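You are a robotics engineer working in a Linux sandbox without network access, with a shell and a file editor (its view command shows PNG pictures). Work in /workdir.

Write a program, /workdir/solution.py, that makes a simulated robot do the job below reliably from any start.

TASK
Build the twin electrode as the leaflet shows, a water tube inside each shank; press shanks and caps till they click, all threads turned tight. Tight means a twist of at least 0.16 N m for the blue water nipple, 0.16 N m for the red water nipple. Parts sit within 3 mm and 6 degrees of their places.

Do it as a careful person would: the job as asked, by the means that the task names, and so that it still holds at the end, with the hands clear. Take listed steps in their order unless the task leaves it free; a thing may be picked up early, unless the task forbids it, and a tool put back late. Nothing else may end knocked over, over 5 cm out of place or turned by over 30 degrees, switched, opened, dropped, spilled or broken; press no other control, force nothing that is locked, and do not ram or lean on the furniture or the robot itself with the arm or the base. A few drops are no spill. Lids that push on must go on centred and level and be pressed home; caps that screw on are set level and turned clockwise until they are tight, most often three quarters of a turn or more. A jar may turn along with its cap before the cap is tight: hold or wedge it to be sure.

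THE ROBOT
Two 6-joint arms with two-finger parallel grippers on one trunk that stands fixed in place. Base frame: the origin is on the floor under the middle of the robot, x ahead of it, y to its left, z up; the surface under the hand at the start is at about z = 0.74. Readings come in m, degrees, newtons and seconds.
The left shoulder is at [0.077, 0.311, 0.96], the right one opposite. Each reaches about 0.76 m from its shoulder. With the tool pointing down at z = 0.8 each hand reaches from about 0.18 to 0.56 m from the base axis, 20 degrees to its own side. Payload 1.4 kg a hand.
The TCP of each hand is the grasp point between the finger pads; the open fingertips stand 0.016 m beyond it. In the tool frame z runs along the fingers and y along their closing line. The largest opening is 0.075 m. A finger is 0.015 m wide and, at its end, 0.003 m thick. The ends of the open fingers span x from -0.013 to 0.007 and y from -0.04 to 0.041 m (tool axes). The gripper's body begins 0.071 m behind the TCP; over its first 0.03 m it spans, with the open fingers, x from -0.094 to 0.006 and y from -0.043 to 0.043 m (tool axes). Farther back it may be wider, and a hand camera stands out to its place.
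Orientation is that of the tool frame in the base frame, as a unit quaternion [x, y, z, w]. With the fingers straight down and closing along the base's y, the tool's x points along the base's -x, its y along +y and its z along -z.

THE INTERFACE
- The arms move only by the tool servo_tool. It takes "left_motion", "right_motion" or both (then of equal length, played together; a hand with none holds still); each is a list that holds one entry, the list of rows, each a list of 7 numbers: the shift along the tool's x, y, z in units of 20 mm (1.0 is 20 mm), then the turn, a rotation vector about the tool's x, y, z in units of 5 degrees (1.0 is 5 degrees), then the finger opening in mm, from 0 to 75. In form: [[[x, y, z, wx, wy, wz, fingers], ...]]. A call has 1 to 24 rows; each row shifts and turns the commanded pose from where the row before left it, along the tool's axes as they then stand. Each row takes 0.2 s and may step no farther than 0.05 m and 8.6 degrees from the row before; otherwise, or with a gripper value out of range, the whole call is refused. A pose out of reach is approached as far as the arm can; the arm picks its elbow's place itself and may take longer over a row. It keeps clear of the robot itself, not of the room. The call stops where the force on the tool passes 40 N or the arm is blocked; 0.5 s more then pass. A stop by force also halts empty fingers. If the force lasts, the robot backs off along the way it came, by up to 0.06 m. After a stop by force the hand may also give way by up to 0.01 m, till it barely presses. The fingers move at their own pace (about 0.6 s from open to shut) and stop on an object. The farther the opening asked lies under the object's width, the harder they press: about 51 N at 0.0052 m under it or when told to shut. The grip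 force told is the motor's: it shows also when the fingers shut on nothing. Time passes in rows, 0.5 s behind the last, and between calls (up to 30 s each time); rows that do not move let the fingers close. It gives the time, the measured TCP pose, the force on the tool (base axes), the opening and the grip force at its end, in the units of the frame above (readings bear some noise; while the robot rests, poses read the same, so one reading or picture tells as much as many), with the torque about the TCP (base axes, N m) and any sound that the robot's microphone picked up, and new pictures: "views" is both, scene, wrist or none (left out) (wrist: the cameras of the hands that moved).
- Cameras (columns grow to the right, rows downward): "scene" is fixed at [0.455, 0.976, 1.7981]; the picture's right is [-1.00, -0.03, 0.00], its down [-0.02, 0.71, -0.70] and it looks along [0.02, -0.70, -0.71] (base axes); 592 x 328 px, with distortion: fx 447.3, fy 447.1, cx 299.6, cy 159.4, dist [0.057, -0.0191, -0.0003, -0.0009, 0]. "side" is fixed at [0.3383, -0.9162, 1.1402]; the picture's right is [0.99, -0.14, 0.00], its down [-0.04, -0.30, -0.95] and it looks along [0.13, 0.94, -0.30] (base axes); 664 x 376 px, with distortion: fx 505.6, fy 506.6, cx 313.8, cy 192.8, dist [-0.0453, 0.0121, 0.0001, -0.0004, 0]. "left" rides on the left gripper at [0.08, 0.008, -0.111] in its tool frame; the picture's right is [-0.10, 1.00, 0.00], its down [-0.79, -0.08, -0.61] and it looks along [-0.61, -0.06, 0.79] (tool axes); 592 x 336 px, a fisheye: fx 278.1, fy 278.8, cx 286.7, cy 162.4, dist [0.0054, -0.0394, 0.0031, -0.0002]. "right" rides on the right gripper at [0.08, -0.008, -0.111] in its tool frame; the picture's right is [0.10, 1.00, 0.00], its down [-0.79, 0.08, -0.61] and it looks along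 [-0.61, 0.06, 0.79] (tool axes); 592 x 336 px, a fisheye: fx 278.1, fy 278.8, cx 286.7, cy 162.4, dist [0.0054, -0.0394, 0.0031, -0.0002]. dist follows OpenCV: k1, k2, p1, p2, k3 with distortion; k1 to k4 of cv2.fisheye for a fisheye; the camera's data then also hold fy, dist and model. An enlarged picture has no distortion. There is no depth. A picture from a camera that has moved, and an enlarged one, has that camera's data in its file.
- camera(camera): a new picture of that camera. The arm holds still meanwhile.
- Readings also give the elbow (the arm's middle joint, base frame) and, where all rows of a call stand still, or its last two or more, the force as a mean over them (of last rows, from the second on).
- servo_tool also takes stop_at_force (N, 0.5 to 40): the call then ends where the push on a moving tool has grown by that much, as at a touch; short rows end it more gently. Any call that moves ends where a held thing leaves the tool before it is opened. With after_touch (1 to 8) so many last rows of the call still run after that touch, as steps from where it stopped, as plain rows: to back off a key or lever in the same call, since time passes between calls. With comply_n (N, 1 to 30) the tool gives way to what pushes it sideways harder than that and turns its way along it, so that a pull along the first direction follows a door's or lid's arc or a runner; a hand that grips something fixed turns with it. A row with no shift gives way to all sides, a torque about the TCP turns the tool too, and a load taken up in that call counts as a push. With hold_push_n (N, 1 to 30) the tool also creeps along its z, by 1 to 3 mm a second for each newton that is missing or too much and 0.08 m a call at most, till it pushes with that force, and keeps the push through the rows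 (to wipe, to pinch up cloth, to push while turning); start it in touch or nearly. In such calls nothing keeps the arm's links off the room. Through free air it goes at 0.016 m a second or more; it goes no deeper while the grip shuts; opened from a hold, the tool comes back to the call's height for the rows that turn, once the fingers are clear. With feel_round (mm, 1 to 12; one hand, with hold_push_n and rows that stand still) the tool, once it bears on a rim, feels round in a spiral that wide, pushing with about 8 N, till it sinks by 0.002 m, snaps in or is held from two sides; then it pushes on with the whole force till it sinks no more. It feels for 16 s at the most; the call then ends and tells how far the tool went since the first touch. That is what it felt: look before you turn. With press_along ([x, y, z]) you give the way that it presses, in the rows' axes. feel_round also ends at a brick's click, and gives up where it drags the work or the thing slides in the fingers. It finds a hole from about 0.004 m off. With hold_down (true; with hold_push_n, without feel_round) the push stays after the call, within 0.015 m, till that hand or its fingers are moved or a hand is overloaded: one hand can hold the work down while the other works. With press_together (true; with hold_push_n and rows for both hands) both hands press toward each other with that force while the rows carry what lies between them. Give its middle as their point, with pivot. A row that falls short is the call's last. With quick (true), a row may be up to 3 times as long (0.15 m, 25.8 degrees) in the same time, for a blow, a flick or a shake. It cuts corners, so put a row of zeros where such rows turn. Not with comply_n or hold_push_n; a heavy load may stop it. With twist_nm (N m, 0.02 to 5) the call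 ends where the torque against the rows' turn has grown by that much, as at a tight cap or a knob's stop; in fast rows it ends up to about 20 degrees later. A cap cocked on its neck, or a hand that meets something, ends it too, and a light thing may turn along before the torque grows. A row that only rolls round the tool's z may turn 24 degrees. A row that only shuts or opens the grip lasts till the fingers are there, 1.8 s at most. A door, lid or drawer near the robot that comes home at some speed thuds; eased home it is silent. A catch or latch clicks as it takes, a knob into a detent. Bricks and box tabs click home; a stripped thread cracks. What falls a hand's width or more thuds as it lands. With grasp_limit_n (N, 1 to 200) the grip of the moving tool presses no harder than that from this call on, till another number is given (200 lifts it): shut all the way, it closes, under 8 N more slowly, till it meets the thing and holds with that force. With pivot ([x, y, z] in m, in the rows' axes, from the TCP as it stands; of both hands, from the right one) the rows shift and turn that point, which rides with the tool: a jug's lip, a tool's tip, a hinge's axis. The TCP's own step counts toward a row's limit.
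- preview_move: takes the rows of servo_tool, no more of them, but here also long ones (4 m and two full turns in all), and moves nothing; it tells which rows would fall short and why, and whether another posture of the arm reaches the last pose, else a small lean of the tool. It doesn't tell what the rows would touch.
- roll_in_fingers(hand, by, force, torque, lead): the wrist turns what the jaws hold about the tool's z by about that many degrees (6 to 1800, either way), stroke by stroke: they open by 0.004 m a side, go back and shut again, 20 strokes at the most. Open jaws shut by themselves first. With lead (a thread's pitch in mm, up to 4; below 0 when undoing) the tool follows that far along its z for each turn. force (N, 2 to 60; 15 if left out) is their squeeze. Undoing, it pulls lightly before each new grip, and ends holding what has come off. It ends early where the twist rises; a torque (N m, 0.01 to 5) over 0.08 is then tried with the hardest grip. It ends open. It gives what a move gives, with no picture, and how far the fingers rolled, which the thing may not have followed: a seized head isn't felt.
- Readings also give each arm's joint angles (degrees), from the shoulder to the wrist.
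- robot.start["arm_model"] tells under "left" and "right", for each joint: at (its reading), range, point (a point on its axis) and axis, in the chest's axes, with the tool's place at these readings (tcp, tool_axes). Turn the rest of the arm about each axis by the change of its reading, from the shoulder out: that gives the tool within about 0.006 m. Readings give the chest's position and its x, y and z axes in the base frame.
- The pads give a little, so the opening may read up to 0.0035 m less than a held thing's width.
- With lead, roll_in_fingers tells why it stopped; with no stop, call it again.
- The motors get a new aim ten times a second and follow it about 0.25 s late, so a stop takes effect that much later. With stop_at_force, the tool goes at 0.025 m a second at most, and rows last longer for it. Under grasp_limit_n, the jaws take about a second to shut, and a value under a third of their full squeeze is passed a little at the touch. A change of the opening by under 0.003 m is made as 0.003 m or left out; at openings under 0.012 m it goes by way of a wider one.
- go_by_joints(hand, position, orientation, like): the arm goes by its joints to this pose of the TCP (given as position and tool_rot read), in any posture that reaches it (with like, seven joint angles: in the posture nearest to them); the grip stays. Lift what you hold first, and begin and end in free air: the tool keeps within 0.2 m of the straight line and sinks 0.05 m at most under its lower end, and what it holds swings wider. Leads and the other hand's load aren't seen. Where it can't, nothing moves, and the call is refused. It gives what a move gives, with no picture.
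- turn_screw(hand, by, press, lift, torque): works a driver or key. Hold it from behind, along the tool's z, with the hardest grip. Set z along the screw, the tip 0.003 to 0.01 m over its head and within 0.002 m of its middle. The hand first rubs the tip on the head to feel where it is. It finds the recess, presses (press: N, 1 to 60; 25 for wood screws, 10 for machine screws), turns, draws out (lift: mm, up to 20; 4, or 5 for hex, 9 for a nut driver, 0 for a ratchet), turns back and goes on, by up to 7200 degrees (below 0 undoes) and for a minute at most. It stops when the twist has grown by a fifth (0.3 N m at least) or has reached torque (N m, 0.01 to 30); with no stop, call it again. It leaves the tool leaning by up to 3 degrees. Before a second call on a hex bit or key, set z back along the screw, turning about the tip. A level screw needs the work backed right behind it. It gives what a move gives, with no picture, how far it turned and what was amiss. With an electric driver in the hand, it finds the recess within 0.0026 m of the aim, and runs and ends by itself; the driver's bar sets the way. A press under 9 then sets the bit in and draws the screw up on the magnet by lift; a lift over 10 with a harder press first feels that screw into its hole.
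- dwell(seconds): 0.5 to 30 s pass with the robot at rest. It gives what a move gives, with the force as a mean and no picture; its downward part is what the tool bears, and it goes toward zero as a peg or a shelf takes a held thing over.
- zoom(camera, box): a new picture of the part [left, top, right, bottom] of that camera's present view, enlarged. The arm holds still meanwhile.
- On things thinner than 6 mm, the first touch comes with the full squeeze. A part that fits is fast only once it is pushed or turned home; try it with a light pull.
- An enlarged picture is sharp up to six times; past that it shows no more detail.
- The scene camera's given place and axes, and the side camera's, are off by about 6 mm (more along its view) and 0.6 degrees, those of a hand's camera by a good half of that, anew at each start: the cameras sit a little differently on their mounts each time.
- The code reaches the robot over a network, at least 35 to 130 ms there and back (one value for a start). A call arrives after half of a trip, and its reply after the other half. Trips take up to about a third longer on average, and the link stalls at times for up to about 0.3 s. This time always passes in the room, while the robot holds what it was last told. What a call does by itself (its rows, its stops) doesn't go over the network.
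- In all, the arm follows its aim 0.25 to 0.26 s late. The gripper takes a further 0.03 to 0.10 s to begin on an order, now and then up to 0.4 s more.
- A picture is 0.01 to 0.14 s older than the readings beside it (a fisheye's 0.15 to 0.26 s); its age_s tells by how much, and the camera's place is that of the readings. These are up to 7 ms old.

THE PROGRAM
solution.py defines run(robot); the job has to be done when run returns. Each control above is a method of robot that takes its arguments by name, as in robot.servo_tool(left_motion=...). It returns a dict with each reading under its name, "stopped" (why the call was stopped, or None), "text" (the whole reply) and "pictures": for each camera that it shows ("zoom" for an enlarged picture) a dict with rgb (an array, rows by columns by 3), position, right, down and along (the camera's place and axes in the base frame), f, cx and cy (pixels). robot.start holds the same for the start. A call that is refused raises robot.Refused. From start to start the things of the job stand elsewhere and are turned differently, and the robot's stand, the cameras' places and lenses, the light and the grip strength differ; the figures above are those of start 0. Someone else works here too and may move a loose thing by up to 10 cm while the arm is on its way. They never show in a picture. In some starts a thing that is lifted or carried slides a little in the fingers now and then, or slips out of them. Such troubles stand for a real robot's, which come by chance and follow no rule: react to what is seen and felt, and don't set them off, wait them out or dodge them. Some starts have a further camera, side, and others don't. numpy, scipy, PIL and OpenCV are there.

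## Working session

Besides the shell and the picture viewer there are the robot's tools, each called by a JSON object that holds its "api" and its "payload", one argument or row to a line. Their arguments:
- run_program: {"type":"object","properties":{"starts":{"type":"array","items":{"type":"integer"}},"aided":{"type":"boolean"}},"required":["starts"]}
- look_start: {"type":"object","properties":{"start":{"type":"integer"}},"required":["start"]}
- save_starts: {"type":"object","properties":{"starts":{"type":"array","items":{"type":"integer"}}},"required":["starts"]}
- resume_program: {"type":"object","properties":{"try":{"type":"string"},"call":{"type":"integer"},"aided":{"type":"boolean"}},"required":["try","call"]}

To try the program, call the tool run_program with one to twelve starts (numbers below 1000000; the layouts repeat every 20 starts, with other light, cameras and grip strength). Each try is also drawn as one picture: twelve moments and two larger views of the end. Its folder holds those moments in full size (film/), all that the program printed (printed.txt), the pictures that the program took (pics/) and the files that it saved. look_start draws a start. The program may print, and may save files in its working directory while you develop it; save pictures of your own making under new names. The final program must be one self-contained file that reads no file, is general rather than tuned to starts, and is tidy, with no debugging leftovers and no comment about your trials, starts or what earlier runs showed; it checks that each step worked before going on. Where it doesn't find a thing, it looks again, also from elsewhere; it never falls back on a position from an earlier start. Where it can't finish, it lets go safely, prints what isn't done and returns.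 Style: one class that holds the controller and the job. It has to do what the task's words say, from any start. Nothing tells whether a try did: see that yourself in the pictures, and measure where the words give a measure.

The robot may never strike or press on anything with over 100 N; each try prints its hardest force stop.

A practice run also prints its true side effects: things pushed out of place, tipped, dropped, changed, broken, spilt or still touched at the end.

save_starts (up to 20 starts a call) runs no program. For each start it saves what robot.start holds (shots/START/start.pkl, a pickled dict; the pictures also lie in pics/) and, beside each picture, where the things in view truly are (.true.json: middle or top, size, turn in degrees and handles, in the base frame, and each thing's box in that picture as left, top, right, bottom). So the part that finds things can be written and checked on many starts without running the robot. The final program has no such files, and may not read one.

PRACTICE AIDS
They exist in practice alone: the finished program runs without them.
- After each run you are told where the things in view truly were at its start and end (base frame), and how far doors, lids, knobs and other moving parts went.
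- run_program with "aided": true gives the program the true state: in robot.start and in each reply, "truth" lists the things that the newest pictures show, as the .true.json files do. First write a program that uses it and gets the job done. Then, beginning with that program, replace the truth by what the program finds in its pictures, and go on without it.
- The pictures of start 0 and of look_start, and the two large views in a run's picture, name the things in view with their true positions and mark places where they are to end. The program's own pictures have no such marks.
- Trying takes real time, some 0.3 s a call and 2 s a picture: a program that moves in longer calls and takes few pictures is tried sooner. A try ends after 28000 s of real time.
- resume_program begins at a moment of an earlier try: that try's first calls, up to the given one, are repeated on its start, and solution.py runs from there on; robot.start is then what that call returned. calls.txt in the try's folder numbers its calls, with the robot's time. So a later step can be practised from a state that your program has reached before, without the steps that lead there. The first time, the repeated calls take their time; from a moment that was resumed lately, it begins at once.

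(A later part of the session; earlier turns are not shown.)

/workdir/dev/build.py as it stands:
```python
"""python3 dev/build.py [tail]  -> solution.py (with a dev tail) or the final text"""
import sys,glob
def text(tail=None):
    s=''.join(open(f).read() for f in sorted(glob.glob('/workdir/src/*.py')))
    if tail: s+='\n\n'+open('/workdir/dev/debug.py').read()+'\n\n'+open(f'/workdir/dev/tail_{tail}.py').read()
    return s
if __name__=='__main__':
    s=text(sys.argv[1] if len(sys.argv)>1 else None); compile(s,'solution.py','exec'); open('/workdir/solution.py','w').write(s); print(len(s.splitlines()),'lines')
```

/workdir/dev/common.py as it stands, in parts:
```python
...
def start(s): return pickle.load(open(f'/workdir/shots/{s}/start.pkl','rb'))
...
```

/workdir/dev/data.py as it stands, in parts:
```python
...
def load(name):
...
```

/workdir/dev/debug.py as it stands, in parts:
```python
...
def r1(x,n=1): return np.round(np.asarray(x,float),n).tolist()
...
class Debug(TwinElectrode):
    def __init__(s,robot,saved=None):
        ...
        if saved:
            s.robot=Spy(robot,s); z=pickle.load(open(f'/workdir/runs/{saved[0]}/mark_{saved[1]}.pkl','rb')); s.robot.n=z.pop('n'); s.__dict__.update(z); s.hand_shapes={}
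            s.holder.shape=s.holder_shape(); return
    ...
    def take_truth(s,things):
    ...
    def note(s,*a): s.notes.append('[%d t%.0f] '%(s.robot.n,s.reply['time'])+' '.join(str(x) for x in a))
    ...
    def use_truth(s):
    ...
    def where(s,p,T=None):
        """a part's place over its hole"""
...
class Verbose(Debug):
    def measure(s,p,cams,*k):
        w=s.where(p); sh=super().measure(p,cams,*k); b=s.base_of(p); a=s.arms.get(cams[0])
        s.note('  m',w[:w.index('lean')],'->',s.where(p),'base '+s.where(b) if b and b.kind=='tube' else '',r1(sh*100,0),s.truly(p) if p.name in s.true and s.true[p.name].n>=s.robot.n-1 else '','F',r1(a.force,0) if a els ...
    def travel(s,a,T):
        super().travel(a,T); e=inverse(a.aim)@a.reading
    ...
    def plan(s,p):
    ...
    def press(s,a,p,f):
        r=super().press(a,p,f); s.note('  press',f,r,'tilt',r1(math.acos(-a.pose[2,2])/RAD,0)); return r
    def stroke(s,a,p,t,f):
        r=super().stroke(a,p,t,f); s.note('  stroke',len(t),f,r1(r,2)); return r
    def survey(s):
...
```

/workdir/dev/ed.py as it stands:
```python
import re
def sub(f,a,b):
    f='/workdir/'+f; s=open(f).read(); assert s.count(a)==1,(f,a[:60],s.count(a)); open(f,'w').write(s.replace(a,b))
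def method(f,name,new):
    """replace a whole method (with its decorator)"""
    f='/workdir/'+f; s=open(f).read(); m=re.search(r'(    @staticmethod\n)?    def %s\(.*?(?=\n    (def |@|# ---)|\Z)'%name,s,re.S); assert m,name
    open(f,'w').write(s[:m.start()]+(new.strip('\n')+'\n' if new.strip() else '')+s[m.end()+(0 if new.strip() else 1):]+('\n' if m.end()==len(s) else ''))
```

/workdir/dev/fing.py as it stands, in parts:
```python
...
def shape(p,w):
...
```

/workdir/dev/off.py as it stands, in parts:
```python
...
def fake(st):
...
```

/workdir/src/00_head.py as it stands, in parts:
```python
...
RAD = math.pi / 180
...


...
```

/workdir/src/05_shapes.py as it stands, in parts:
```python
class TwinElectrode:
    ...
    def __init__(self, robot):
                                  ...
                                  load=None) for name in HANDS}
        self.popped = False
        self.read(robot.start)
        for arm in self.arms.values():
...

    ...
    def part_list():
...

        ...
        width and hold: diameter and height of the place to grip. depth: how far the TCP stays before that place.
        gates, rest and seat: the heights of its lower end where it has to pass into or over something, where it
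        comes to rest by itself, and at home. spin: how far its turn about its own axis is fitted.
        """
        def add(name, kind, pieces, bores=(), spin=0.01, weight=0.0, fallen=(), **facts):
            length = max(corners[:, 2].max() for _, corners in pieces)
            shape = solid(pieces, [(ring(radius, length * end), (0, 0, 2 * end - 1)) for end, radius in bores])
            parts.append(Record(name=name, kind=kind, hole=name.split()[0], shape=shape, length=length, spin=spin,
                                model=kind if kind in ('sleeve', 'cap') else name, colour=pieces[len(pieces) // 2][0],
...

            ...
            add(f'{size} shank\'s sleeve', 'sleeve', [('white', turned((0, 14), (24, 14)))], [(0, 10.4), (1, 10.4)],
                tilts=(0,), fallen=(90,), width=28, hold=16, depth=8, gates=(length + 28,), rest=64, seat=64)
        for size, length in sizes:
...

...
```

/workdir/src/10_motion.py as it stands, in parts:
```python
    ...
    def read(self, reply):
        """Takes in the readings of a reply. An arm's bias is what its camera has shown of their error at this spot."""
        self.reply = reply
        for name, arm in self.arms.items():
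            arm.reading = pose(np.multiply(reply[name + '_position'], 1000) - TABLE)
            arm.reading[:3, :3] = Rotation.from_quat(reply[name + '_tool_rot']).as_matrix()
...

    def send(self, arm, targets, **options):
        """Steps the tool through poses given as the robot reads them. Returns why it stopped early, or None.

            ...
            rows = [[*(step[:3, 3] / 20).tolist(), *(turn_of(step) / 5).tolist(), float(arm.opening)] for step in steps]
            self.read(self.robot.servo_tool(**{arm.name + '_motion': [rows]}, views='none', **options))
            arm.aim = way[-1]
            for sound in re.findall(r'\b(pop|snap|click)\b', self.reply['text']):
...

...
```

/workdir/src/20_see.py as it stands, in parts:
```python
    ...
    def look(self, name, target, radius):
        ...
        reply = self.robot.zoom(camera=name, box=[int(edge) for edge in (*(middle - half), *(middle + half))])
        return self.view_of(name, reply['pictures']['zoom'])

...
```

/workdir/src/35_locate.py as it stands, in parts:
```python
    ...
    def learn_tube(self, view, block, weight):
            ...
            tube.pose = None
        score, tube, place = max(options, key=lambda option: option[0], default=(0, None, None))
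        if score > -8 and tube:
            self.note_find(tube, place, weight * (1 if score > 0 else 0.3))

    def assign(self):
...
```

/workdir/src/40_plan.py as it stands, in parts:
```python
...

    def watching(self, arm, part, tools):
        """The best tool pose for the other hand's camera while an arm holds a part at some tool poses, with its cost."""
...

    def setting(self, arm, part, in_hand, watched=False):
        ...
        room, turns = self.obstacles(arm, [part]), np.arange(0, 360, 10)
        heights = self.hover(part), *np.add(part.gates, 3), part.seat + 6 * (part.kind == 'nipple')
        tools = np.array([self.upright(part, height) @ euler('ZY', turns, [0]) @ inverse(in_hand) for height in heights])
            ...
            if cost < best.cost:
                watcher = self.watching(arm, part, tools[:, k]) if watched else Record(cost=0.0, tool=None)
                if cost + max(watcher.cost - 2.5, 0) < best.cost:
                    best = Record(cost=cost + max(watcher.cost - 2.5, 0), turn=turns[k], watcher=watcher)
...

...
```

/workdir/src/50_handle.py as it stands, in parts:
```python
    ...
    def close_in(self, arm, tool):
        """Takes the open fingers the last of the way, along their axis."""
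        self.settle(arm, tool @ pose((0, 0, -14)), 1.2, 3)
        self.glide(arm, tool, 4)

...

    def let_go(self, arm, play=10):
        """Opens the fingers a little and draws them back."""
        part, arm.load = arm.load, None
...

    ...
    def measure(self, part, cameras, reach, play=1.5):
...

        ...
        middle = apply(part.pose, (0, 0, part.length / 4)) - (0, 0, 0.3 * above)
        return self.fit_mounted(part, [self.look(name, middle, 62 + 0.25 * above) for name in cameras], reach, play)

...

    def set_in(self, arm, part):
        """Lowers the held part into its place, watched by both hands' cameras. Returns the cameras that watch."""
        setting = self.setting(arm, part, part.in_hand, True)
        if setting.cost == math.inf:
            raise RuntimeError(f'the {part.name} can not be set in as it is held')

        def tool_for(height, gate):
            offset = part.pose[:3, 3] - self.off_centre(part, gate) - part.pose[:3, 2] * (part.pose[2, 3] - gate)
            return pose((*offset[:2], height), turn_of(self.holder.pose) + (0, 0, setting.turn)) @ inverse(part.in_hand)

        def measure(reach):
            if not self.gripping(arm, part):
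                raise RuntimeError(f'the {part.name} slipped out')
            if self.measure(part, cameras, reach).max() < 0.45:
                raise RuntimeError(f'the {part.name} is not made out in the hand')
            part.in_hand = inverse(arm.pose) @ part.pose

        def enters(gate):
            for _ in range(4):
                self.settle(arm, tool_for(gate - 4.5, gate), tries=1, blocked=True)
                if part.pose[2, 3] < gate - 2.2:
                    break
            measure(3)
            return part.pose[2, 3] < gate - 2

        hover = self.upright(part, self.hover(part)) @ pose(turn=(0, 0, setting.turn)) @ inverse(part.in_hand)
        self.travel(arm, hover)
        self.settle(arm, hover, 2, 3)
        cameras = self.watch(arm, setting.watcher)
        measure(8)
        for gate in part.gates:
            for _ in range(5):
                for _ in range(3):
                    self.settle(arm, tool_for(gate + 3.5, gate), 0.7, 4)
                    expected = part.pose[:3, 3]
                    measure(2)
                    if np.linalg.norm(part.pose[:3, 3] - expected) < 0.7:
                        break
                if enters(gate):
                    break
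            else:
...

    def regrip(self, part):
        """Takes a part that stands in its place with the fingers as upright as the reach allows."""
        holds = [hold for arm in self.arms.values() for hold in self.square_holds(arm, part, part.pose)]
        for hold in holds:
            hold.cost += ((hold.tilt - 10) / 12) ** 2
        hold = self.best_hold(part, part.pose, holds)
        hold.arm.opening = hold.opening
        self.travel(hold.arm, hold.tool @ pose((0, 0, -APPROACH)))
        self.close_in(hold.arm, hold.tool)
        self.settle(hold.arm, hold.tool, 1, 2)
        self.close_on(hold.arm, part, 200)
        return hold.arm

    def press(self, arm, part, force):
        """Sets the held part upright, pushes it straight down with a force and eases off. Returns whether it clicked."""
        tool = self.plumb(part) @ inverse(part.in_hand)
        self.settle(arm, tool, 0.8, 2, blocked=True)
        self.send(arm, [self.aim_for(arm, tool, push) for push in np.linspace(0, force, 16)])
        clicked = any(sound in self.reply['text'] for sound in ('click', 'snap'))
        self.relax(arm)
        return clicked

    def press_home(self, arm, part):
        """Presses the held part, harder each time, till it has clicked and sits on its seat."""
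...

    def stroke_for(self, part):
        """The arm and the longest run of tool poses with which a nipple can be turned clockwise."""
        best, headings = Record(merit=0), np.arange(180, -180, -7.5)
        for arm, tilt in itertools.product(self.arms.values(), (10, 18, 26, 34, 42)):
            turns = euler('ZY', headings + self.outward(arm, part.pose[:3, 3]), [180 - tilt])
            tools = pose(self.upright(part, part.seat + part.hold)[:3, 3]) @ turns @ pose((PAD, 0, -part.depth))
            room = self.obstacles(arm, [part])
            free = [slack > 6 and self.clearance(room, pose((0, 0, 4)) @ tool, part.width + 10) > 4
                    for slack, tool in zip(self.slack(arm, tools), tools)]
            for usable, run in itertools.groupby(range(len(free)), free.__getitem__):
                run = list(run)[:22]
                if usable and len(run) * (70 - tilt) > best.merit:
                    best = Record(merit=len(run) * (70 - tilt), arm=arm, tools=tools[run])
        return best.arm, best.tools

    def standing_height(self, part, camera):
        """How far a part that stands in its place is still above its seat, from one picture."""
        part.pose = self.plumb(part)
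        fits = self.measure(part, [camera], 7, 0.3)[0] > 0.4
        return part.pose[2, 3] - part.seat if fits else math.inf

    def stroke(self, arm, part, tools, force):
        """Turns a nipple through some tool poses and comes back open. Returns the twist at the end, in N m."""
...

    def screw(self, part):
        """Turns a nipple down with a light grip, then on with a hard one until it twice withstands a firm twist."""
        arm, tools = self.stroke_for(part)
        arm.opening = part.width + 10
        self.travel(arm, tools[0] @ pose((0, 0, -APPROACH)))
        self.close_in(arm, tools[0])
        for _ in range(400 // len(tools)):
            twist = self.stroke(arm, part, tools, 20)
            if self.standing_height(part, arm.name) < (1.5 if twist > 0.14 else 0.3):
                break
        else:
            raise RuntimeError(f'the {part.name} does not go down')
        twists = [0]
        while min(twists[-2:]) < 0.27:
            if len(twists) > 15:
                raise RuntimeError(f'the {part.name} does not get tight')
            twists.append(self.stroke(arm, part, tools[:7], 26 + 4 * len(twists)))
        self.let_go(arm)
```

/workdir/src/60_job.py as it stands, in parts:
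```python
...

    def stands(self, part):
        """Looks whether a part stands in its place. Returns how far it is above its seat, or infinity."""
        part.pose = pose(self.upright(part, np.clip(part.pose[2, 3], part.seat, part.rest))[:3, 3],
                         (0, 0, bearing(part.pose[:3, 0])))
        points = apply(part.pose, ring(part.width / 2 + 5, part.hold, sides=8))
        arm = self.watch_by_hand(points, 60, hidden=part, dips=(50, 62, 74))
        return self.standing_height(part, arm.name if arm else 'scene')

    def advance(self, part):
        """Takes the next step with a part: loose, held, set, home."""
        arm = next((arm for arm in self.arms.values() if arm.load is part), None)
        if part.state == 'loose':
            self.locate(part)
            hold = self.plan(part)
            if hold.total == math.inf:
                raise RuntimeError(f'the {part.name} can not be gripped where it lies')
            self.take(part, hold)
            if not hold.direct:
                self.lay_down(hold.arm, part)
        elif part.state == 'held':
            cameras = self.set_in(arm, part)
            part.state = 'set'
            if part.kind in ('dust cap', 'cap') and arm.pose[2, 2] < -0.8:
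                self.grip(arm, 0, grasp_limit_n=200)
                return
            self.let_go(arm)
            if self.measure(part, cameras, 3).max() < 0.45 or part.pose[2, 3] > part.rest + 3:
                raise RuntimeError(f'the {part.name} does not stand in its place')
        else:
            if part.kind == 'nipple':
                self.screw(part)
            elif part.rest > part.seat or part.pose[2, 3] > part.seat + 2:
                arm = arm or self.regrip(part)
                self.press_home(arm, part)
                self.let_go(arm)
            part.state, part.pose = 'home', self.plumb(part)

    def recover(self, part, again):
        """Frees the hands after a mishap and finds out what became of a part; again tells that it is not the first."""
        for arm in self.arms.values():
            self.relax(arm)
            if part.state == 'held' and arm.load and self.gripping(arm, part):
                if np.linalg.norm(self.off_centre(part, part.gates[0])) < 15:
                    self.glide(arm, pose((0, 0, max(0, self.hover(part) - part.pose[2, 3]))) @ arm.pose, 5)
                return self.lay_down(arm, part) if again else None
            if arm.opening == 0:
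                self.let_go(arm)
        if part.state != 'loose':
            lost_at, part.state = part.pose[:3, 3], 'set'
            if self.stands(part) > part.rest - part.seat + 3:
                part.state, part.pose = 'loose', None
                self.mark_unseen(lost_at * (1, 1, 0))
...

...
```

```bash
cd /workdir/dev; cat > e.py <<'EOF'
from ed import *
H='src/50_handle.py'; M='src/10_motion.py'; J='src/60_job.py'; P='src/40_plan.py'
sub('src/05_shapes.py',"        self.popped = False\n","        self.sound = None\n")
sub(M,"""            for sound in re.findall(r'\\b(pop|snap|click)\\b', self.reply['text']):
                self.popped = sound == 'pop'
""","")
sub(M,"""        self.reply = reply
        for name, arm in self.arms.items():
""","""        self.reply = reply
        for name, arm in self.arms.items():
""")
sub(M,"""            self.read(self.robot.servo_tool(**{arm.name + '_motion': [rows]}, views='none', **options))
""","""            self.read(self.listen(self.robot.servo_tool(**{arm.name + '_motion': [rows]}, views='none', **options)))
""")
sub(M,"""    def send(self, arm, targets, **options):
""","""    def listen(self, reply):
        \"\"\"Keeps the last sound of a push fit: 'snap' as it goes home, 'pop' as it comes loose.\"\"\"
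        for sound in re.findall(r'\\b(pop|snap|click)\\b', reply['text']):
            self.sound = 'pop' if sound == 'pop' else 'snap'
        return reply

    def send(self, arm, targets, **options):
""")
sub('src/20_see.py',"return self.view_of(name, reply['pictures']['zoom'])","return self.view_of(name, self.listen(reply)['pictures']['zoom'])")

sub(H,"        self.settle(arm, tool @ pose((0, 0, -14)), 1.2, 3)\n","        self.settle_free(arm, tool @ pose((0, 0, -14)))\n")
sub(H,"""    def let_go(self, arm, play=10):
""","""    def gripping_well(self, arm, part):
        \"\"\"Whether the fingers have shut on the place that is meant for them.\"\"\"
        return self.gripping(arm, part) and -3.5 < arm.width - part.width < 2.5

    def let_go(self, arm, play=10):
""")
method(H,'plumb','''
    def plumb(self, part, height=None):
        """A part's pose set upright over its hole, at a height or at its present one, and with its present turn."""
        place = self.upright(part, part.pose[2, 3] if height is None else height)[:3, 3]
        return pose(place, (0, 0, bearing(part.pose[:3, 0])))
''')
method(H,'measure','''
    def fixtures(self, part):
        """The things that stand fast while a part is worked on."""
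        return [self.holder] + [other for other in self.parts
                                if other.state == 'home' and other.kind != 'tube' and other is not part]

    def views_of(self, part, cameras):
        """Pictures of a part over its hole. The holder in them shows where the cameras and their hands truly are."""
        above, spot = max(0, part.pose[2, 3] - HOLDER_TOP), part.pose[:3, 3]
        middle = apply(part.pose, (0, 0, part.length / 4)) - (0, 0, 0.3 * above)
        views = [self.look(name, middle, 62 + 0.25 * above) for name in cameras]
        for view in views:
            if self.best_fit([self.loosen(view, 2.5, 0.7)], [view], self.fixtures(part), 7)[0] > 0.5 and view.camera in HANDS:
                shift = apply(view.pose @ inverse(view.guess), spot) - spot
                self.arms[view.camera].bias += shift
                for hand in [each.hands[HANDS.index(view.camera)] for each in views]:
                    hand.pose = pose(shift) @ hand.pose
        self.read(self.reply)
        return views

    def measure(self, part, cameras, reach, play=1.5):
        """Fits a part, what it goes onto and the holder to pictures from several sides. Returns whether it fits.

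        play is how far the part may be to the side of where it is thought to be.
        """
        views, base = self.views_of(part, cameras), self.base_of(part)
        tubes = [base] if base and base.kind == 'tube' else []
        loose = [self.loosen(part, (play, play, 2), (2.5 * play, 2.5 * play, part.spin)), *views]
        loose += [self.loosen(tube, 0.5, (1, 1, 0.01)) for tube in tubes]
        return np.sort(self.best_fit(loose, views, [part, *tubes, *self.fixtures(part)], reach))[-2:].mean() > 0.48

    def measure_held(self, arm, part, cameras, reach):
        """Learns how a part truly lies in the hand."""
        if not self.gripping(arm, part):
            raise RuntimeError(f'the {part.name} slipped out')
        if not self.measure(part, cameras, reach):
            self.read(self.reply)
            raise RuntimeError(f'the {part.name} is not made out in the hand')
        part.in_hand = inverse(arm.pose) @ part.pose

    def standing_height(self, part, cameras, height):
        """How far a part, expected at a height, stands above its seat; infinity if it is not seen in its place."""
        part.pose = self.plumb(part, height)
        fits = self.measure(part, cameras, 6, 0.3 if len(cameras) == 1 else 1.0)
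        if fits and part.seat - 2.5 < part.pose[2, 3] < part.rest + 5:
            return part.pose[2, 3] - part.seat
        part.pose = self.plumb(part, height)
        return math.inf
''')
method(H,'fit_mounted','')
s=open('/workdir/'+H).read()
a=s.index('    def standing_height(self, part, camera):'); b=s.index('    def stroke(self')
open('/workdir/'+H,'w').write(s[:a]+s[b:])
method(H,'set_in','''
    def set_in(self, arm, part):
        """Lowers the held part into its place, watched by both hands' cameras. Returns the cameras that watch."""
        setting = self.setting(arm, part, part.in_hand, True)
        if setting.cost == math.inf:
            raise RuntimeError(f'the {part.name} can not be set in as it is held')

        def tool_for(height, gate):
            offset = part.pose[:3, 3] - self.off_centre(part, gate) - part.pose[:3, 2] * (part.pose[2, 3] - gate)
            return pose((*offset[:2], height), turn_of(self.holder.pose) + (0, 0, setting.turn)) @ inverse(part.in_hand)

        def aim_at(gate):
            for _ in range(3):
                self.settle(arm, tool_for(gate + 3.5, gate), 0.7, 4)
                expected = part.pose[:3, 3]
                self.measure_held(arm, part, cameras, 2)
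                if np.linalg.norm(part.pose[:3, 3] - expected) < 0.8:
                    return

        def enters(gate):
            inside = gate - min(2, 0.4 * (gate - part.rest))
            for _ in range(4):
                self.settle(arm, tool_for(max(gate - 4.5, part.rest - 1.5), gate), tries=1, blocked=True)
                if part.pose[2, 3] < inside - 0.2:
                    break
            self.measure_held(arm, part, cameras, 3)
            return part.pose[2, 3] < inside and np.linalg.norm(self.off_centre(part, gate)) < 3

        hover = self.upright(part, self.hover(part)) @ pose(turn=(0, 0, setting.turn)) @ inverse(part.in_hand)
        self.travel(arm, hover)
        self.settle(arm, hover, 2, 3)
        cameras = self.watch(arm, setting.watcher)
        self.measure_held(arm, part, cameras, 8)
        for gate in part.gates:
            for _ in range(5):
                aim_at(gate)
                if enters(gate):
                    break
            else:
                raise RuntimeError(f'the {part.name} does not go in')
        self.settle(arm, tool_for(part.release - 1.5, part.gates[-1]), tries=2, blocked=True)
        return cameras

    def come_to(self, arm, part, tool, opening):
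        """Brings the open fingers round a part that stands in its place, after a look at the holder."""
        arm.opening = opening
        self.travel(arm, tool @ pose((0, 0, -APPROACH)))
        self.grip(arm, opening)
        self.views_of(part, [arm.name])
        self.close_in(arm, tool)
''')
method(H,'regrip','''
    def regrip(self, part):
        """Takes a part that stands in its place with the fingers as upright as the reach allows."""
        place = self.plumb(part)
        holds = [hold for arm in self.arms.values() for hold in self.square_holds(arm, part, place)]
        for hold in holds:
            hold.cost += ((hold.tilt - 10) / 12) ** 2 + self.strain(hold.arm, pose((0, 0, -30)) @ hold.tool) / 2
        hold = self.best_hold(part, place, holds)
        if hold.total == math.inf:
            raise RuntimeError(f'the {part.name} can not be gripped in its place')
        arm = hold.arm
        self.come_to(arm, part, hold.tool, hold.opening)
        self.settle(arm, hold.tool, 0.7, 3)
        self.grip(arm, 0, grasp_limit_n=30)
        if not self.gripping_well(arm, part):
            raise RuntimeError(f'the fingers missed the {part.name}')
        part.in_hand, arm.load = inverse(arm.pose) @ place, part
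        return arm, self.watch(arm, self.watching(arm, part, [arm.pose @ pose((0, 0, -APPROACH))], [(arm.pose, place)]))
''')
method(H,'press','''
    def press(self, arm, part, force):
        """Sets the held part upright, pushes it straight down with a force and eases off."""
        tool = self.plumb(part) @ inverse(part.in_hand)
        self.settle(arm, tool, 0.8, 2, blocked=True)
        self.send(arm, [self.aim_for(arm, tool, push) for push in np.linspace(0, force, 16)])
        self.relax(arm)
''')
method(H,'press_home','''
    def press_home(self, arm, part, cameras):
        """Presses the held part, harder each time, till it has clicked and sits on its seat."""
        self.grip(arm, 0, grasp_limit_n=200)
        self.measure_held(arm, part, cameras, 3)
        for force in (21, 26, 30):
            self.sound = None
            self.press(arm, part, force)
            self.measure_held(arm, part, cameras, 5)
            if abs(part.pose[2, 3] - part.seat) < 1.2 and (self.sound == 'snap' or self.sound is None and force > 21):
                return
        raise RuntimeError(f'the {part.name} does not go home')
''')
method(H,'stroke_for','''
    def stroke_for(self, part):
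        """The arm and the longest run of tool poses with which a nipple can be turned clockwise."""
        best, headings = Record(merit=0), np.arange(180, -180, -7.5)
        for arm, tilt in itertools.product(self.arms.values(), (10, 18, 26, 34, 42, 50)):
            turns = euler('ZY', headings + self.outward(arm, part.pose[:3, 3]), [180 - tilt])
            height = HOLDER_TOP + 3 + 6 * math.cos(tilt * RAD) + 8.2 * math.sin(tilt * RAD)
            tools = pose(self.upright(part, height)[:3, 3]) @ turns @ pose((PAD, 0, -part.depth))
            room = self.obstacles(arm, [part])
            free = [slack > 6 and self.clearance(room, pose((0, 0, 2)) @ tool, part.width + 10) > 4
                    for slack, tool in zip(self.slack(arm, tools), tools)]
            for usable, run in itertools.groupby(range(len(free)), free.__getitem__):
                run = list(run)[:22]
                if usable and len(run) * (70 - tilt) > best.merit:
                    best = Record(merit=len(run) * (70 - tilt), arm=arm, tools=tools[run])
        if not best.merit:
            raise RuntimeError(f'there is no room to turn the {part.name}')
        return best.arm, best.tools
''')
method(H,'stroke','''
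    def stroke(self, arm, part, tools, force, push):
        """Turns a nipple through some tool poses and comes back open. Returns the twist at the end, in N m."""
        arm.sag = arm.sag / 2
        self.settle(arm, tools[0], 1.5, 2)
        self.grip(arm, 0, grasp_limit_n=force)
        if not self.gripping_well(arm, part):
            raise RuntimeError(f'the fingers missed the {part.name}')
        back = [self.aim_for(arm, tool) for tool in tools[::-1]]
        self.send(arm, [self.aim_for(arm, tool, push) for tool in tools] + back[:1])
        twist = arm.moment[2]
        self.relax(arm)
        self.grip(arm, part.width + 10)
        reached = np.argmax([np.trace(inverse(aim) @ arm.aim) for aim in back])
        self.move(arm, self.between(arm.aim, back[reached], 10) + back[reached + 1:])
        return twist
''')
method(H,'screw','''
    def screw(self, part):
        """Turns a nipple down with a light grip, then on with a hard one until it twice withstands a firm twist."""
        arm, tools = self.stroke_for(part)
        self.come_to(arm, part, tools[0], part.width + 10)
        heights, twists = [], []
        while not heights or heights[-1] > (1.5 if twist > 0.14 else 0.3):
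            if len(heights) * len(tools) > 450 or heights[-3:] == [math.inf] * 3:
                raise RuntimeError(f'the {part.name} does not go down')
            twist = self.stroke(arm, part, tools, 20, 3)
            heights.append(self.standing_height(part, [arm.name], part.pose[2, 3]))
        while sum(twist > 0.27 for twist in twists[-3:]) < 2:
            if len(twists) > 14:
                raise RuntimeError(f'the {part.name} does not get tight')
            twists.append(self.stroke(arm, part, tools[:7], 30 + 4 * len(twists), 0))
        self.let_go(arm)
        return [arm.name]
''')
# release heights
S_='src/05_shapes.py'
sub(S_,"""            length = max(corners[:, 2].max() for _, corners in pieces)
""","""            length = max(corners[:, 2].max() for _, corners in pieces)
            facts.setdefault('release', facts['rest'])
""")
sub(S_,"depth=8, gates=(length + 28,), rest=64, seat=64)","depth=8, gates=(length + 28,), release=length + 17,\n                rest=64, seat=64)")
sub(S_,"""        gates, rest and seat: the heights of its lower end where it has to pass into or over something, where it
        comes to rest by itself, and at home. spin: how far its turn about its own axis is fitted.
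""","""        gates, release, rest and seat: the heights of its lower end where it has to pass into or over something, where
        it is let go, where it comes to rest by itself, and at home. spin: how far its turn about its axis is fitted.
""")
method(P,'watching','''
    def watching(self, arm, part, tools, moments):
        """The best tool pose for the other hand's camera, with its cost.

        It keeps clear of an arm at some tool poses and sees a part's foot at moments, which are (tool, part) poses.
        """
        other, held = self.other(arm), moments[0][0]
        room, things = self.obstacles(other, [part]), [thing for thing in self.things() if thing is not part]
        room.balls = np.vstack([self.arm_balls(arm, self.angles_for(arm, tool)) for tool in (held, *tools)])
        feet = [self.upright(part, max(place[2, 3], HOLDER_TOP + 5)) for _, place in moments]
        target = np.mean([apply(foot, (0, 0, 8)) for foot in feet], axis=0)
        first, options = unit(target - self.camera_pose(arm.name, held)[:3, 3]), []
        for turn, dip, distance in itertools.product(range(-105, 106, 15), (48, 61, 74), (220, 270, 330, 400, 480, 570)):
            tool = self.viewpoint(other, target, self.outward(other, target) + turn, dip, distance, 20)
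            eye = self.camera_pose(other.name, tool)[:3, 3]
            aside = abs(unit((target - eye)[:2]) @ unit(held[:2, 1]))
            cost = distance / 150 + 3 * (unit(target - eye) @ first) ** 2 + 8 * (1 - aside) ** 2
            options.append((cost + self.strain(other, tool), tool, eye))
        best, rim = Record(cost=22.0, tool=None), turned((-4, 14), (4, 14), (12, 14), (22, 14), sides=8)
        for cost, tool, eye in sorted(options, key=lambda option: option[0]):
            for (held, _), foot in zip(moments, feet):
                if cost < best.cost:
                    hand, balls = Record(shape=self.hand_shape(part.width), pose=held), self.arm_balls(arm, self.angles_for(arm, held))
                    cost += 14 / len(feet) * (1 - self.in_sight(eye, apply(foot, rim), [hand], balls[:6], things).mean())
            if cost < best.cost and self.clearance(room, tool, 75, arm=other) > 25:
                best = Record(cost=cost, tool=tool)
        return best
''')
sub(P,"heights = self.hover(part), *np.add(part.gates, 3), part.seat + 6 * (part.kind == 'nipple')",
      "heights = self.hover(part), *np.add(part.gates, 3), part.seat if 'cap' in part.kind else part.release")
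sub(P,"""                watcher = self.watching(arm, part, tools[:, k]) if watched else Record(cost=0.0, tool=None)
""","""                moments = [(tool, tool @ in_hand) for tool in tools[1:-1, k]]
                watcher = self.watching(arm, part, tools[:, k], moments) if watched else Record(cost=0.0, tool=None)
""")
method(J,'stands','''
    def stands(self, part):
        """Looks, from up to three sides, whether a part stands in its place."""
        height, views = np.clip(part.pose[2, 3], part.seat, part.rest), []
        part.pose = self.plumb(part, height)
        points = apply(part.pose, ring(part.width / 2 + 5, part.hold, sides=8))
        for height in (height, part.rest, part.seat):
            arm = self.watch_by_hand(points, 60, views, part, (50, 62, 74))
            camera = arm.name if arm else 'scene'
            views.append(Record(pose=self.camera_pose(camera)))
            if self.standing_height(part, [camera], height) < math.inf:
                return True
        return False
''')
method(J,'advance','''
    def advance(self, part):
        """Takes the next step with a part, which is loose, held, set in its place or home."""
        if part.state == 'loose':
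            self.pick(part)
        elif part.state == 'held':
            self.place(next(arm for arm in self.arms.values() if arm.load is part), part)
        elif part.kind == 'nipple':
            self.confirm(part, self.screw(part))
        else:
            arm, cameras = self.regrip(part)
            self.fasten(arm, part, cameras)

    def pick(self, part):
        """Takes a loose part. If it can't go in as it is held, it is laid down in a better way."""
        self.locate(part)
        hold = self.plan(part)
        if hold.total == math.inf:
            raise RuntimeError(f'the {part.name} can not be gripped where it lies')
        self.take(part, hold)
        if not (hold.direct and self.gripping_well(hold.arm, part)):
            self.lay_down(hold.arm, part)

    def place(self, arm, part):
        """Sets in the held part. A cap that is held steeply enough is pressed home at once."""
        cameras = self.set_in(arm, part)
        part.state = 'set'
        if 'cap' in part.kind and arm.pose[2, 2] < -0.8:
            return self.fasten(arm, part, cameras)
        self.let_go(arm)
        if part.rest == part.seat:
            self.confirm(part, cameras)
        elif self.standing_height(part, cameras, part.rest) == math.inf:
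            raise RuntimeError(f'the {part.name} does not stand in its place')

    def fasten(self, arm, part, cameras):
        self.press_home(arm, part, cameras)
        self.let_go(arm)
        self.confirm(part, cameras)

    def confirm(self, part, cameras):
        """Makes sure that a part, now let go, sits on its seat and that nothing has come loose."""
        if self.standing_height(part, cameras, part.seat) > 1.5 or self.sound == 'pop' and part.kind != 'tube':
            raise RuntimeError(f'the {part.name} is not on its seat')
        part.state, part.pose = 'home', part.pose if part.kind == 'tube' else self.plumb(part, part.seat)
''')
sub(J,"            if self.stands(part) > part.rest - part.seat + 3:\n","            if not self.stands(part):\n")
L='src/35_locate.py'
sub(L,"""        score, tube, place = max(options, key=lambda option: option[0], default=(0, None, None))
        if score > -8 and tube:
            self.note_find(tube, place, weight * (1 if score > 0 else 0.3))
""","""        best = max([-math.inf] + [score for score, _, _ in options])
        for score, tube, place in options if best > -8 else ():
            self.note_find(tube, place, weight * (1 if score == best > 0 else 0.3 if score == best else 0.2))
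""")
D='dev/debug.py'
sub(D,"""        w=s.where(p); sh=super().measure(p,cams,*k); b=s.base_of(p); a=s.arms.get(cams[0])
""","""        w=s.where(p); ok=super().measure(p,cams,*k); b=s.base_of(p); a=s.arms.get(cams[0]); sh=s.last_shares
""")
sub(D,"""'F',r1(a.force,0) if a else ''); return sh
""","""'b',r1(a.bias,0) if a else ''); return ok
    def best_fit(s,*a):
        s.last_shares=super().best_fit(*a); return s.last_shares
    def watching(s,*a):
        r=super().watching(*a); s.last_watch=r.cost; return r
    def regrip(s,p):
        a,c=super().regrip(p); s.note('  regrip',a.name,'width',r1(a.width),'watcher',r1(s.last_watch),c); return a,c
""")
sub(D,"r=super().press(a,p,f); s.note('  press',f,r,","r=super().press(a,p,f); s.note('  press',f,s.sound,")
sub(D,"""    def stroke(s,a,p,t,f):
        r=super().stroke(a,p,t,f);""","""    def stroke(s,a,p,t,f,push):
        r=super().stroke(a,p,t,f,push);""")
EOF
python3 e.py; cd ..; python3 dev/build.py run; sed -n '/def fixtures/,/def off_centre/p' src/50_handle.py | head -5; grep -n "def " src/50_handle.py
```

```text
1986 lines
    def fixtures(self, part):
        """The things that stand fast while a part is worked on."""
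        return [self.holder] + [other for other in self.parts
                                if other.state == 'home' and other.kind != 'tube' and other is not part]

4:    def take(self, part, hold):
21:    def close_in(self, arm, tool):
26:    def close_on(self, arm, part, force):
34:    def gripping(arm, part):
37:    def gripping_well(self, arm, part):
41:    def let_go(self, arm, play=10):
47:    def lay_down(self, arm, part):
61:    def plumb(self, part, height=None):
66:    def base_of(self, part):
71:    def watch(self, arm, watcher):
81:    def fixtures(self, part):
86:    def views_of(self, part, cameras):
100:    def measure(self, part, cameras, reach, play=1.5):
111:    def measure_held(self, arm, part, cameras, reach):
120:    def standing_height(self, part, cameras, height):
129:    def off_centre(self, part, gate):
136:    def set_in(self, arm, part):
142:        def tool_for(height, gate):
146:        def aim_at(gate):
154:        def enters(gate):
178:    def come_to(self, arm, part, tool, opening):
186:    def regrip(self, part):
204:    def press(self, arm, part, force):
211:    def press_home(self, arm, part, cameras):
223:    def stroke_for(self, part):
241:    def stroke(self, arm, part, tools, force, push):
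257:    def screw(self, part):
```

```bash
cd /workdir/dev; cat > e.py <<'EOF'
from ed import *
H='src/50_handle.py'; J='src/60_job.py'
sub(H,"-3.5 < arm.width - part.width < 2.5","-4.5 < arm.width - part.width < 2.5")
sub(J,"""            self.confirm(part, self.screw(part))
        else:
""","""            self.confirm(part, self.screw(part))
        elif part.rest == part.seat and part.pose[2, 3] < part.seat + 1 and self.sound != 'pop':
            part.state, part.pose = 'home', self.plumb(part, part.seat)
        else:
""")
EOF
python3 e.py; cat > lay.py <<'EOF'
from off import *
import json
HP=pickle.load(open('/workdir/dev/holders.pkl','rb'))
LEAF=pickle.load(open('/workdir/dev/leaflets.pkl','rb')) if os.path.exists('/workdir/dev/leaflets.pkl') else {}
def layout(st):
    d=fake(st)
    for f in glob.glob(f'/workdir/shots/{st}/pics/*.true.json'):
        j=json.load(open(f)); d.take_truth(j if isinstance(j,list) else j.get('things'))
    d.use_truth(); c=HP[st][0]*1000
    d.holder.pose=pose((370,443,0),(0,0,45)) if st==2 else pose((525,round(c[1]/50)*50,0))
    pic=d.robot.start['pictures']['scene']; lens=d.cameras['scene'].lens
    K=np.array([[lens['f'],0,lens['cx']],[0,lens['fy'],lens['cy']],[0,0,1.]])
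    rgb=cv2.undistort(pic['rgb'],K,np.array(lens['dist'],float))
    v=d.view_of('scene',{**pic,'rgb':rgb}); d.find_leaflet(v)
    for a in d.arms.values(): a.angles=d.angles_for(a,d.rest_pose(a)); a.pose=d.rest_pose(a)
    return d
def reach(p): return min(np.linalg.norm((apply(p.pose,p.shape.centre)-s)[:2]) for s in SHOULDERS.values())
def chain(d,p):
    out=''
    if p.pose is None: return '?'
    for _ in range(5):
        h=d.plan(p)
        if h.total==math.inf: return out+'NONE(r%.0f)'%reach(p)
        if h.direct:
            st=d.setting(h.arm,p,inverse(h.tool)@p.pose,True)
            return out+'%s%d:%.0f/%s'%(h.arm.name[0],h.tilt,h.total,'w%.0f'%st.watcher.cost if st.cost<math.inf else 'X')
        out+='S%s%.0f:%.0f>'%(h.arm.name[0],h.tilt,h.total)
        ih=d.squared(h.tool,p); p.tilts,p.fallen=p.tilts+p.fallen,()
        t=d.better_place(h.arm,p,ih,{})
        if t is None: return out+'NOPLACE'
        T=t@ih; tilt=min((0,90,93),key=lambda a:abs(a-math.degrees(math.acos(T[2,2])))+100*(a not in p.tilts))
        p.pose=d.resting_pose(p,apply(T,p.shape.centre),bearing(T[:3,2]),tilt); p.moves+=1
    return out+'LOOP'
def plan(st):
    d=layout(st); out=[]; t0=time.time()
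    for p in d.parts:
        txt=chain(d,p)
        if p.kind=='nipple':
            p.pose=d.upright(p,p.rest); a,t=d.stroke_for(p); txt+='(%s%d@%.0f)'%(a.name[0],len(t),math.degrees(math.acos(-t[0][2,2])))
        out.append(txt); p.pose=d.upright(p,p.seat); p.state='home'
    return '%2d %s  %s %.0fs'%(st,' '.join(out),'' if d.leaflet.pose is not None else 'NOLEAF',time.time()-t0)
if __name__=='__main__':
    import multiprocessing as mp
    for l in mp.Pool(2).imap(plan,[int(a) for a in sys.argv[1:]] or range(20)): print(l,flush=True)
EOF
export OMP_NUM_THREADS=1; time python3 lay.py
```

```text
 0 l57:6/w8(l22@10) r-50:7/w7(r22@10) l18:4/w8 r18:5/w8 l34:3/w3 r34:3/w3 l-50:7/w2 Sr0:4>r80:7/w3 l34:4/w8 r34:4/w8 l63:9/w7 r-50:8/w7   36s
 1 l-42:6/w6(l22@10) r-42:6/w7(l17@26) l18:4/w8 r34:5/w8 l26:3/w3 l34:4/w3 NONE(r574) Sr36:8>l70:6/w3 l34:3/w8 r42:4/w9 Sl24:5>l70:6/w8 r-42:10/w6   42s
 2 l-58:7/w8(l22@10) l70:12/w7(l22@10) l0:5/w7 l18:4/w8 l18:3/w3 l26:3/w3 Sl0:7>l70:6/w3 Sl0:3>l63:6/w7 l26:4/w9 l18:4/w8 l57:6/w9 l-50:7/w14   28s
 3 Sl0:2>l63:5/w7(l22@10) l63:5/w8(l22@18) l18:4/w8 l18:4/w8 l34:3/w3 r48:4/w3 Sl0:3>l70:5/w3 r57:5/w3 l26:4/w8 r48:4/w9 Sl0:3>l57:6/w8 Sr12:4>l57:5/w8   49s
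 4 Sl0:3>l63:5/w8(l22@10) r-42:6/w7(l17@26) l34:5/w8 r34:5/w8 l26:3/w3 r48:4/w3 Sl18:5>l57:5/w3 r57:6/w3 l34:4/w8 l34:4/w8 Sl36:7>l63:6/w8 l70:7/w8   42s
 5 l63:7/w8(r13@18) Sr23:6>r53:5/w7(r22@10) l42:5/w8 r18:4/w8 l42:3/w3 r34:4/w3 r70:12/w3 Sr0:3>r70:5/w3 r34:4/w8 r26:4/w8 l-50:11/w7 Sr24:5>l70:6/w8   43s
 6 Sl0:2>l53:5/w8(l22@10) r-42:6/w7(r22@10) l42:5/w8 r26:5/w8 l34:3/w3 r34:4/w3 l80:7/w3 Sr0:3>l57:5/w4 r48:8/w8 r34:4/w8 l70:6/w8 r-58:8/w8   33s
 7 l53:5/w7(l22@10) Sl24:6>r53:5/w8(r19@18) l26:4/w7 r26:5/w8 l34:3/w3 r34:4/w3 Sl0:10>l57:5/w3 r80:7/w3 l34:4/w8 l34:3/w8 l-50:8/w6 Sr12:5>l57:6/w8   41s
 8 Sl24:4>l57:5/w7(l22@10) r70:6/w8(l22@18) l18:4/w8 l18:4/w8 l34:3/w3 r48:4/w3 Sl0:6>l57:5/w3 l-58:13/w9 l34:4/w8 r48:4/w9 l70:6/w8 l53:8/w8   33s
 9 r57:6/w8(l22@10) r-50:7/w7(r19@18) l26:4/w7 r26:4/w8 l34:3/w3 r34:4/w3 l70:7/w3 r-50:9/w10 l34:4/w8 l34:4/w8 l90:12/w7 r90:10/w11   20s
10 l53:5/w7(l22@10) r-58:11/w16(r19@18) l26:5/w7 r34:5/w8 l34:3/w3 r34:4/w3 l63:5/w3 r80:7/w3 l34:4/w8 l34:4/w8 Sl12:5>l57:6/w8 r63:6/w8   38s
11 NONE(r482)(l22@10) r70:9/w7(l17@26) l48:5/w8 l34:5/w8 l34:3/w3 r48:4/w3 l70:6/w3 r80:12/w3 l26:4/w8 l42:4/w8 l80:7/w8 r57:6/w8   36s
12 l-42:6/w7(l22@10) l57:5/w8(r19@18) l42:5/w7 l42:5/w8 l34:3/w3 r34:4/w3 l70:6/w3 Sl43:13>r57:5/w3 l34:4/w8 r42:4/w8 l70:7/w8 r57:5/w8   38s
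13 l42:5/w7(r13@18) r-50:7/w6(r22@10) l53:7/w8 r18:4/w8 l42:3/w3 r26:4/w3 l57:5/w3 Sr0:3>r70:5/w3 r34:4/w8 r26:4/w8 NONE(r715) Sr72:8>r57:6/w8   44s
14 Sl0:2>r-58:8/w18(l19@18) r-42:6/w7(r22@10) l42:5/w8 r18:4/w8 l34:3/w3 r34:4/w3 l57:5/w3 Sr12:6>r57:5/w3 r34:4/w8 r34:4/w8 l-50:8/w7 r70:7/w8   36s
15 Sl0:2>l53:5/w7(l22@10) r-58:7/w7(r19@18) l42:5/w8 r26:5/w8 l34:3/w3 r34:4/w3 Sl0:3>l57:5/w3 Sr0:5>l70:6/w3 l48:4/w8 l34:4/w8 l80:9/w7 l57:6/w8   42s
16 Sr0:2>l63:6/w8(l22@10) r-42:6/w7(r22@10) l18:4/w8 r18:4/w8 l34:3/w3 r34:4/w3 l-58:8/w11 Sr12:6>l57:5/w4 l42:4/w9 r34:4/w8 l-50:8/w7 r57:5/w8   42s
17 l70:6/w8(l22@10) Sr12:5>l63:6/w8(l22@18) l18:5/w8 l34:5/w8 l34:3/w3 r48:4/w3 Sl0:3>l70:5/w3 r57:5/w3 l26:4/w8 r48:4/w9 l70:9/w7 r90:8/w9   40s
18 Sl12:5>r53:5/w8(l22@10) l63:8/w8(r22@10) l18:4/w7 r26:4/w7 l34:3/w3 r34:4/w3 r70:8/w3 Sr0:3>r63:5/w3 l34:4/w8 r34:3/w8 Sl0:3>r63:6/w8 l53:8/w8   54s
19 Sl0:2>l57:5/w8(l22@10) l-50:8/w15(l17@26) l18:4/w8 r42:5/w8 l34:3/w3 r48:4/w3 l70:10/w3 r80:9/w3 l34:4/w8 l34:3/w8 l90:10/w10 Sr0:3>l57:6/w8   36s
real	6m36.498s
user	12m58.349s
sys	0m1.710s
```

```bash
cd /workdir; python3 dev/build.py run
```

```text
1988 lines
```

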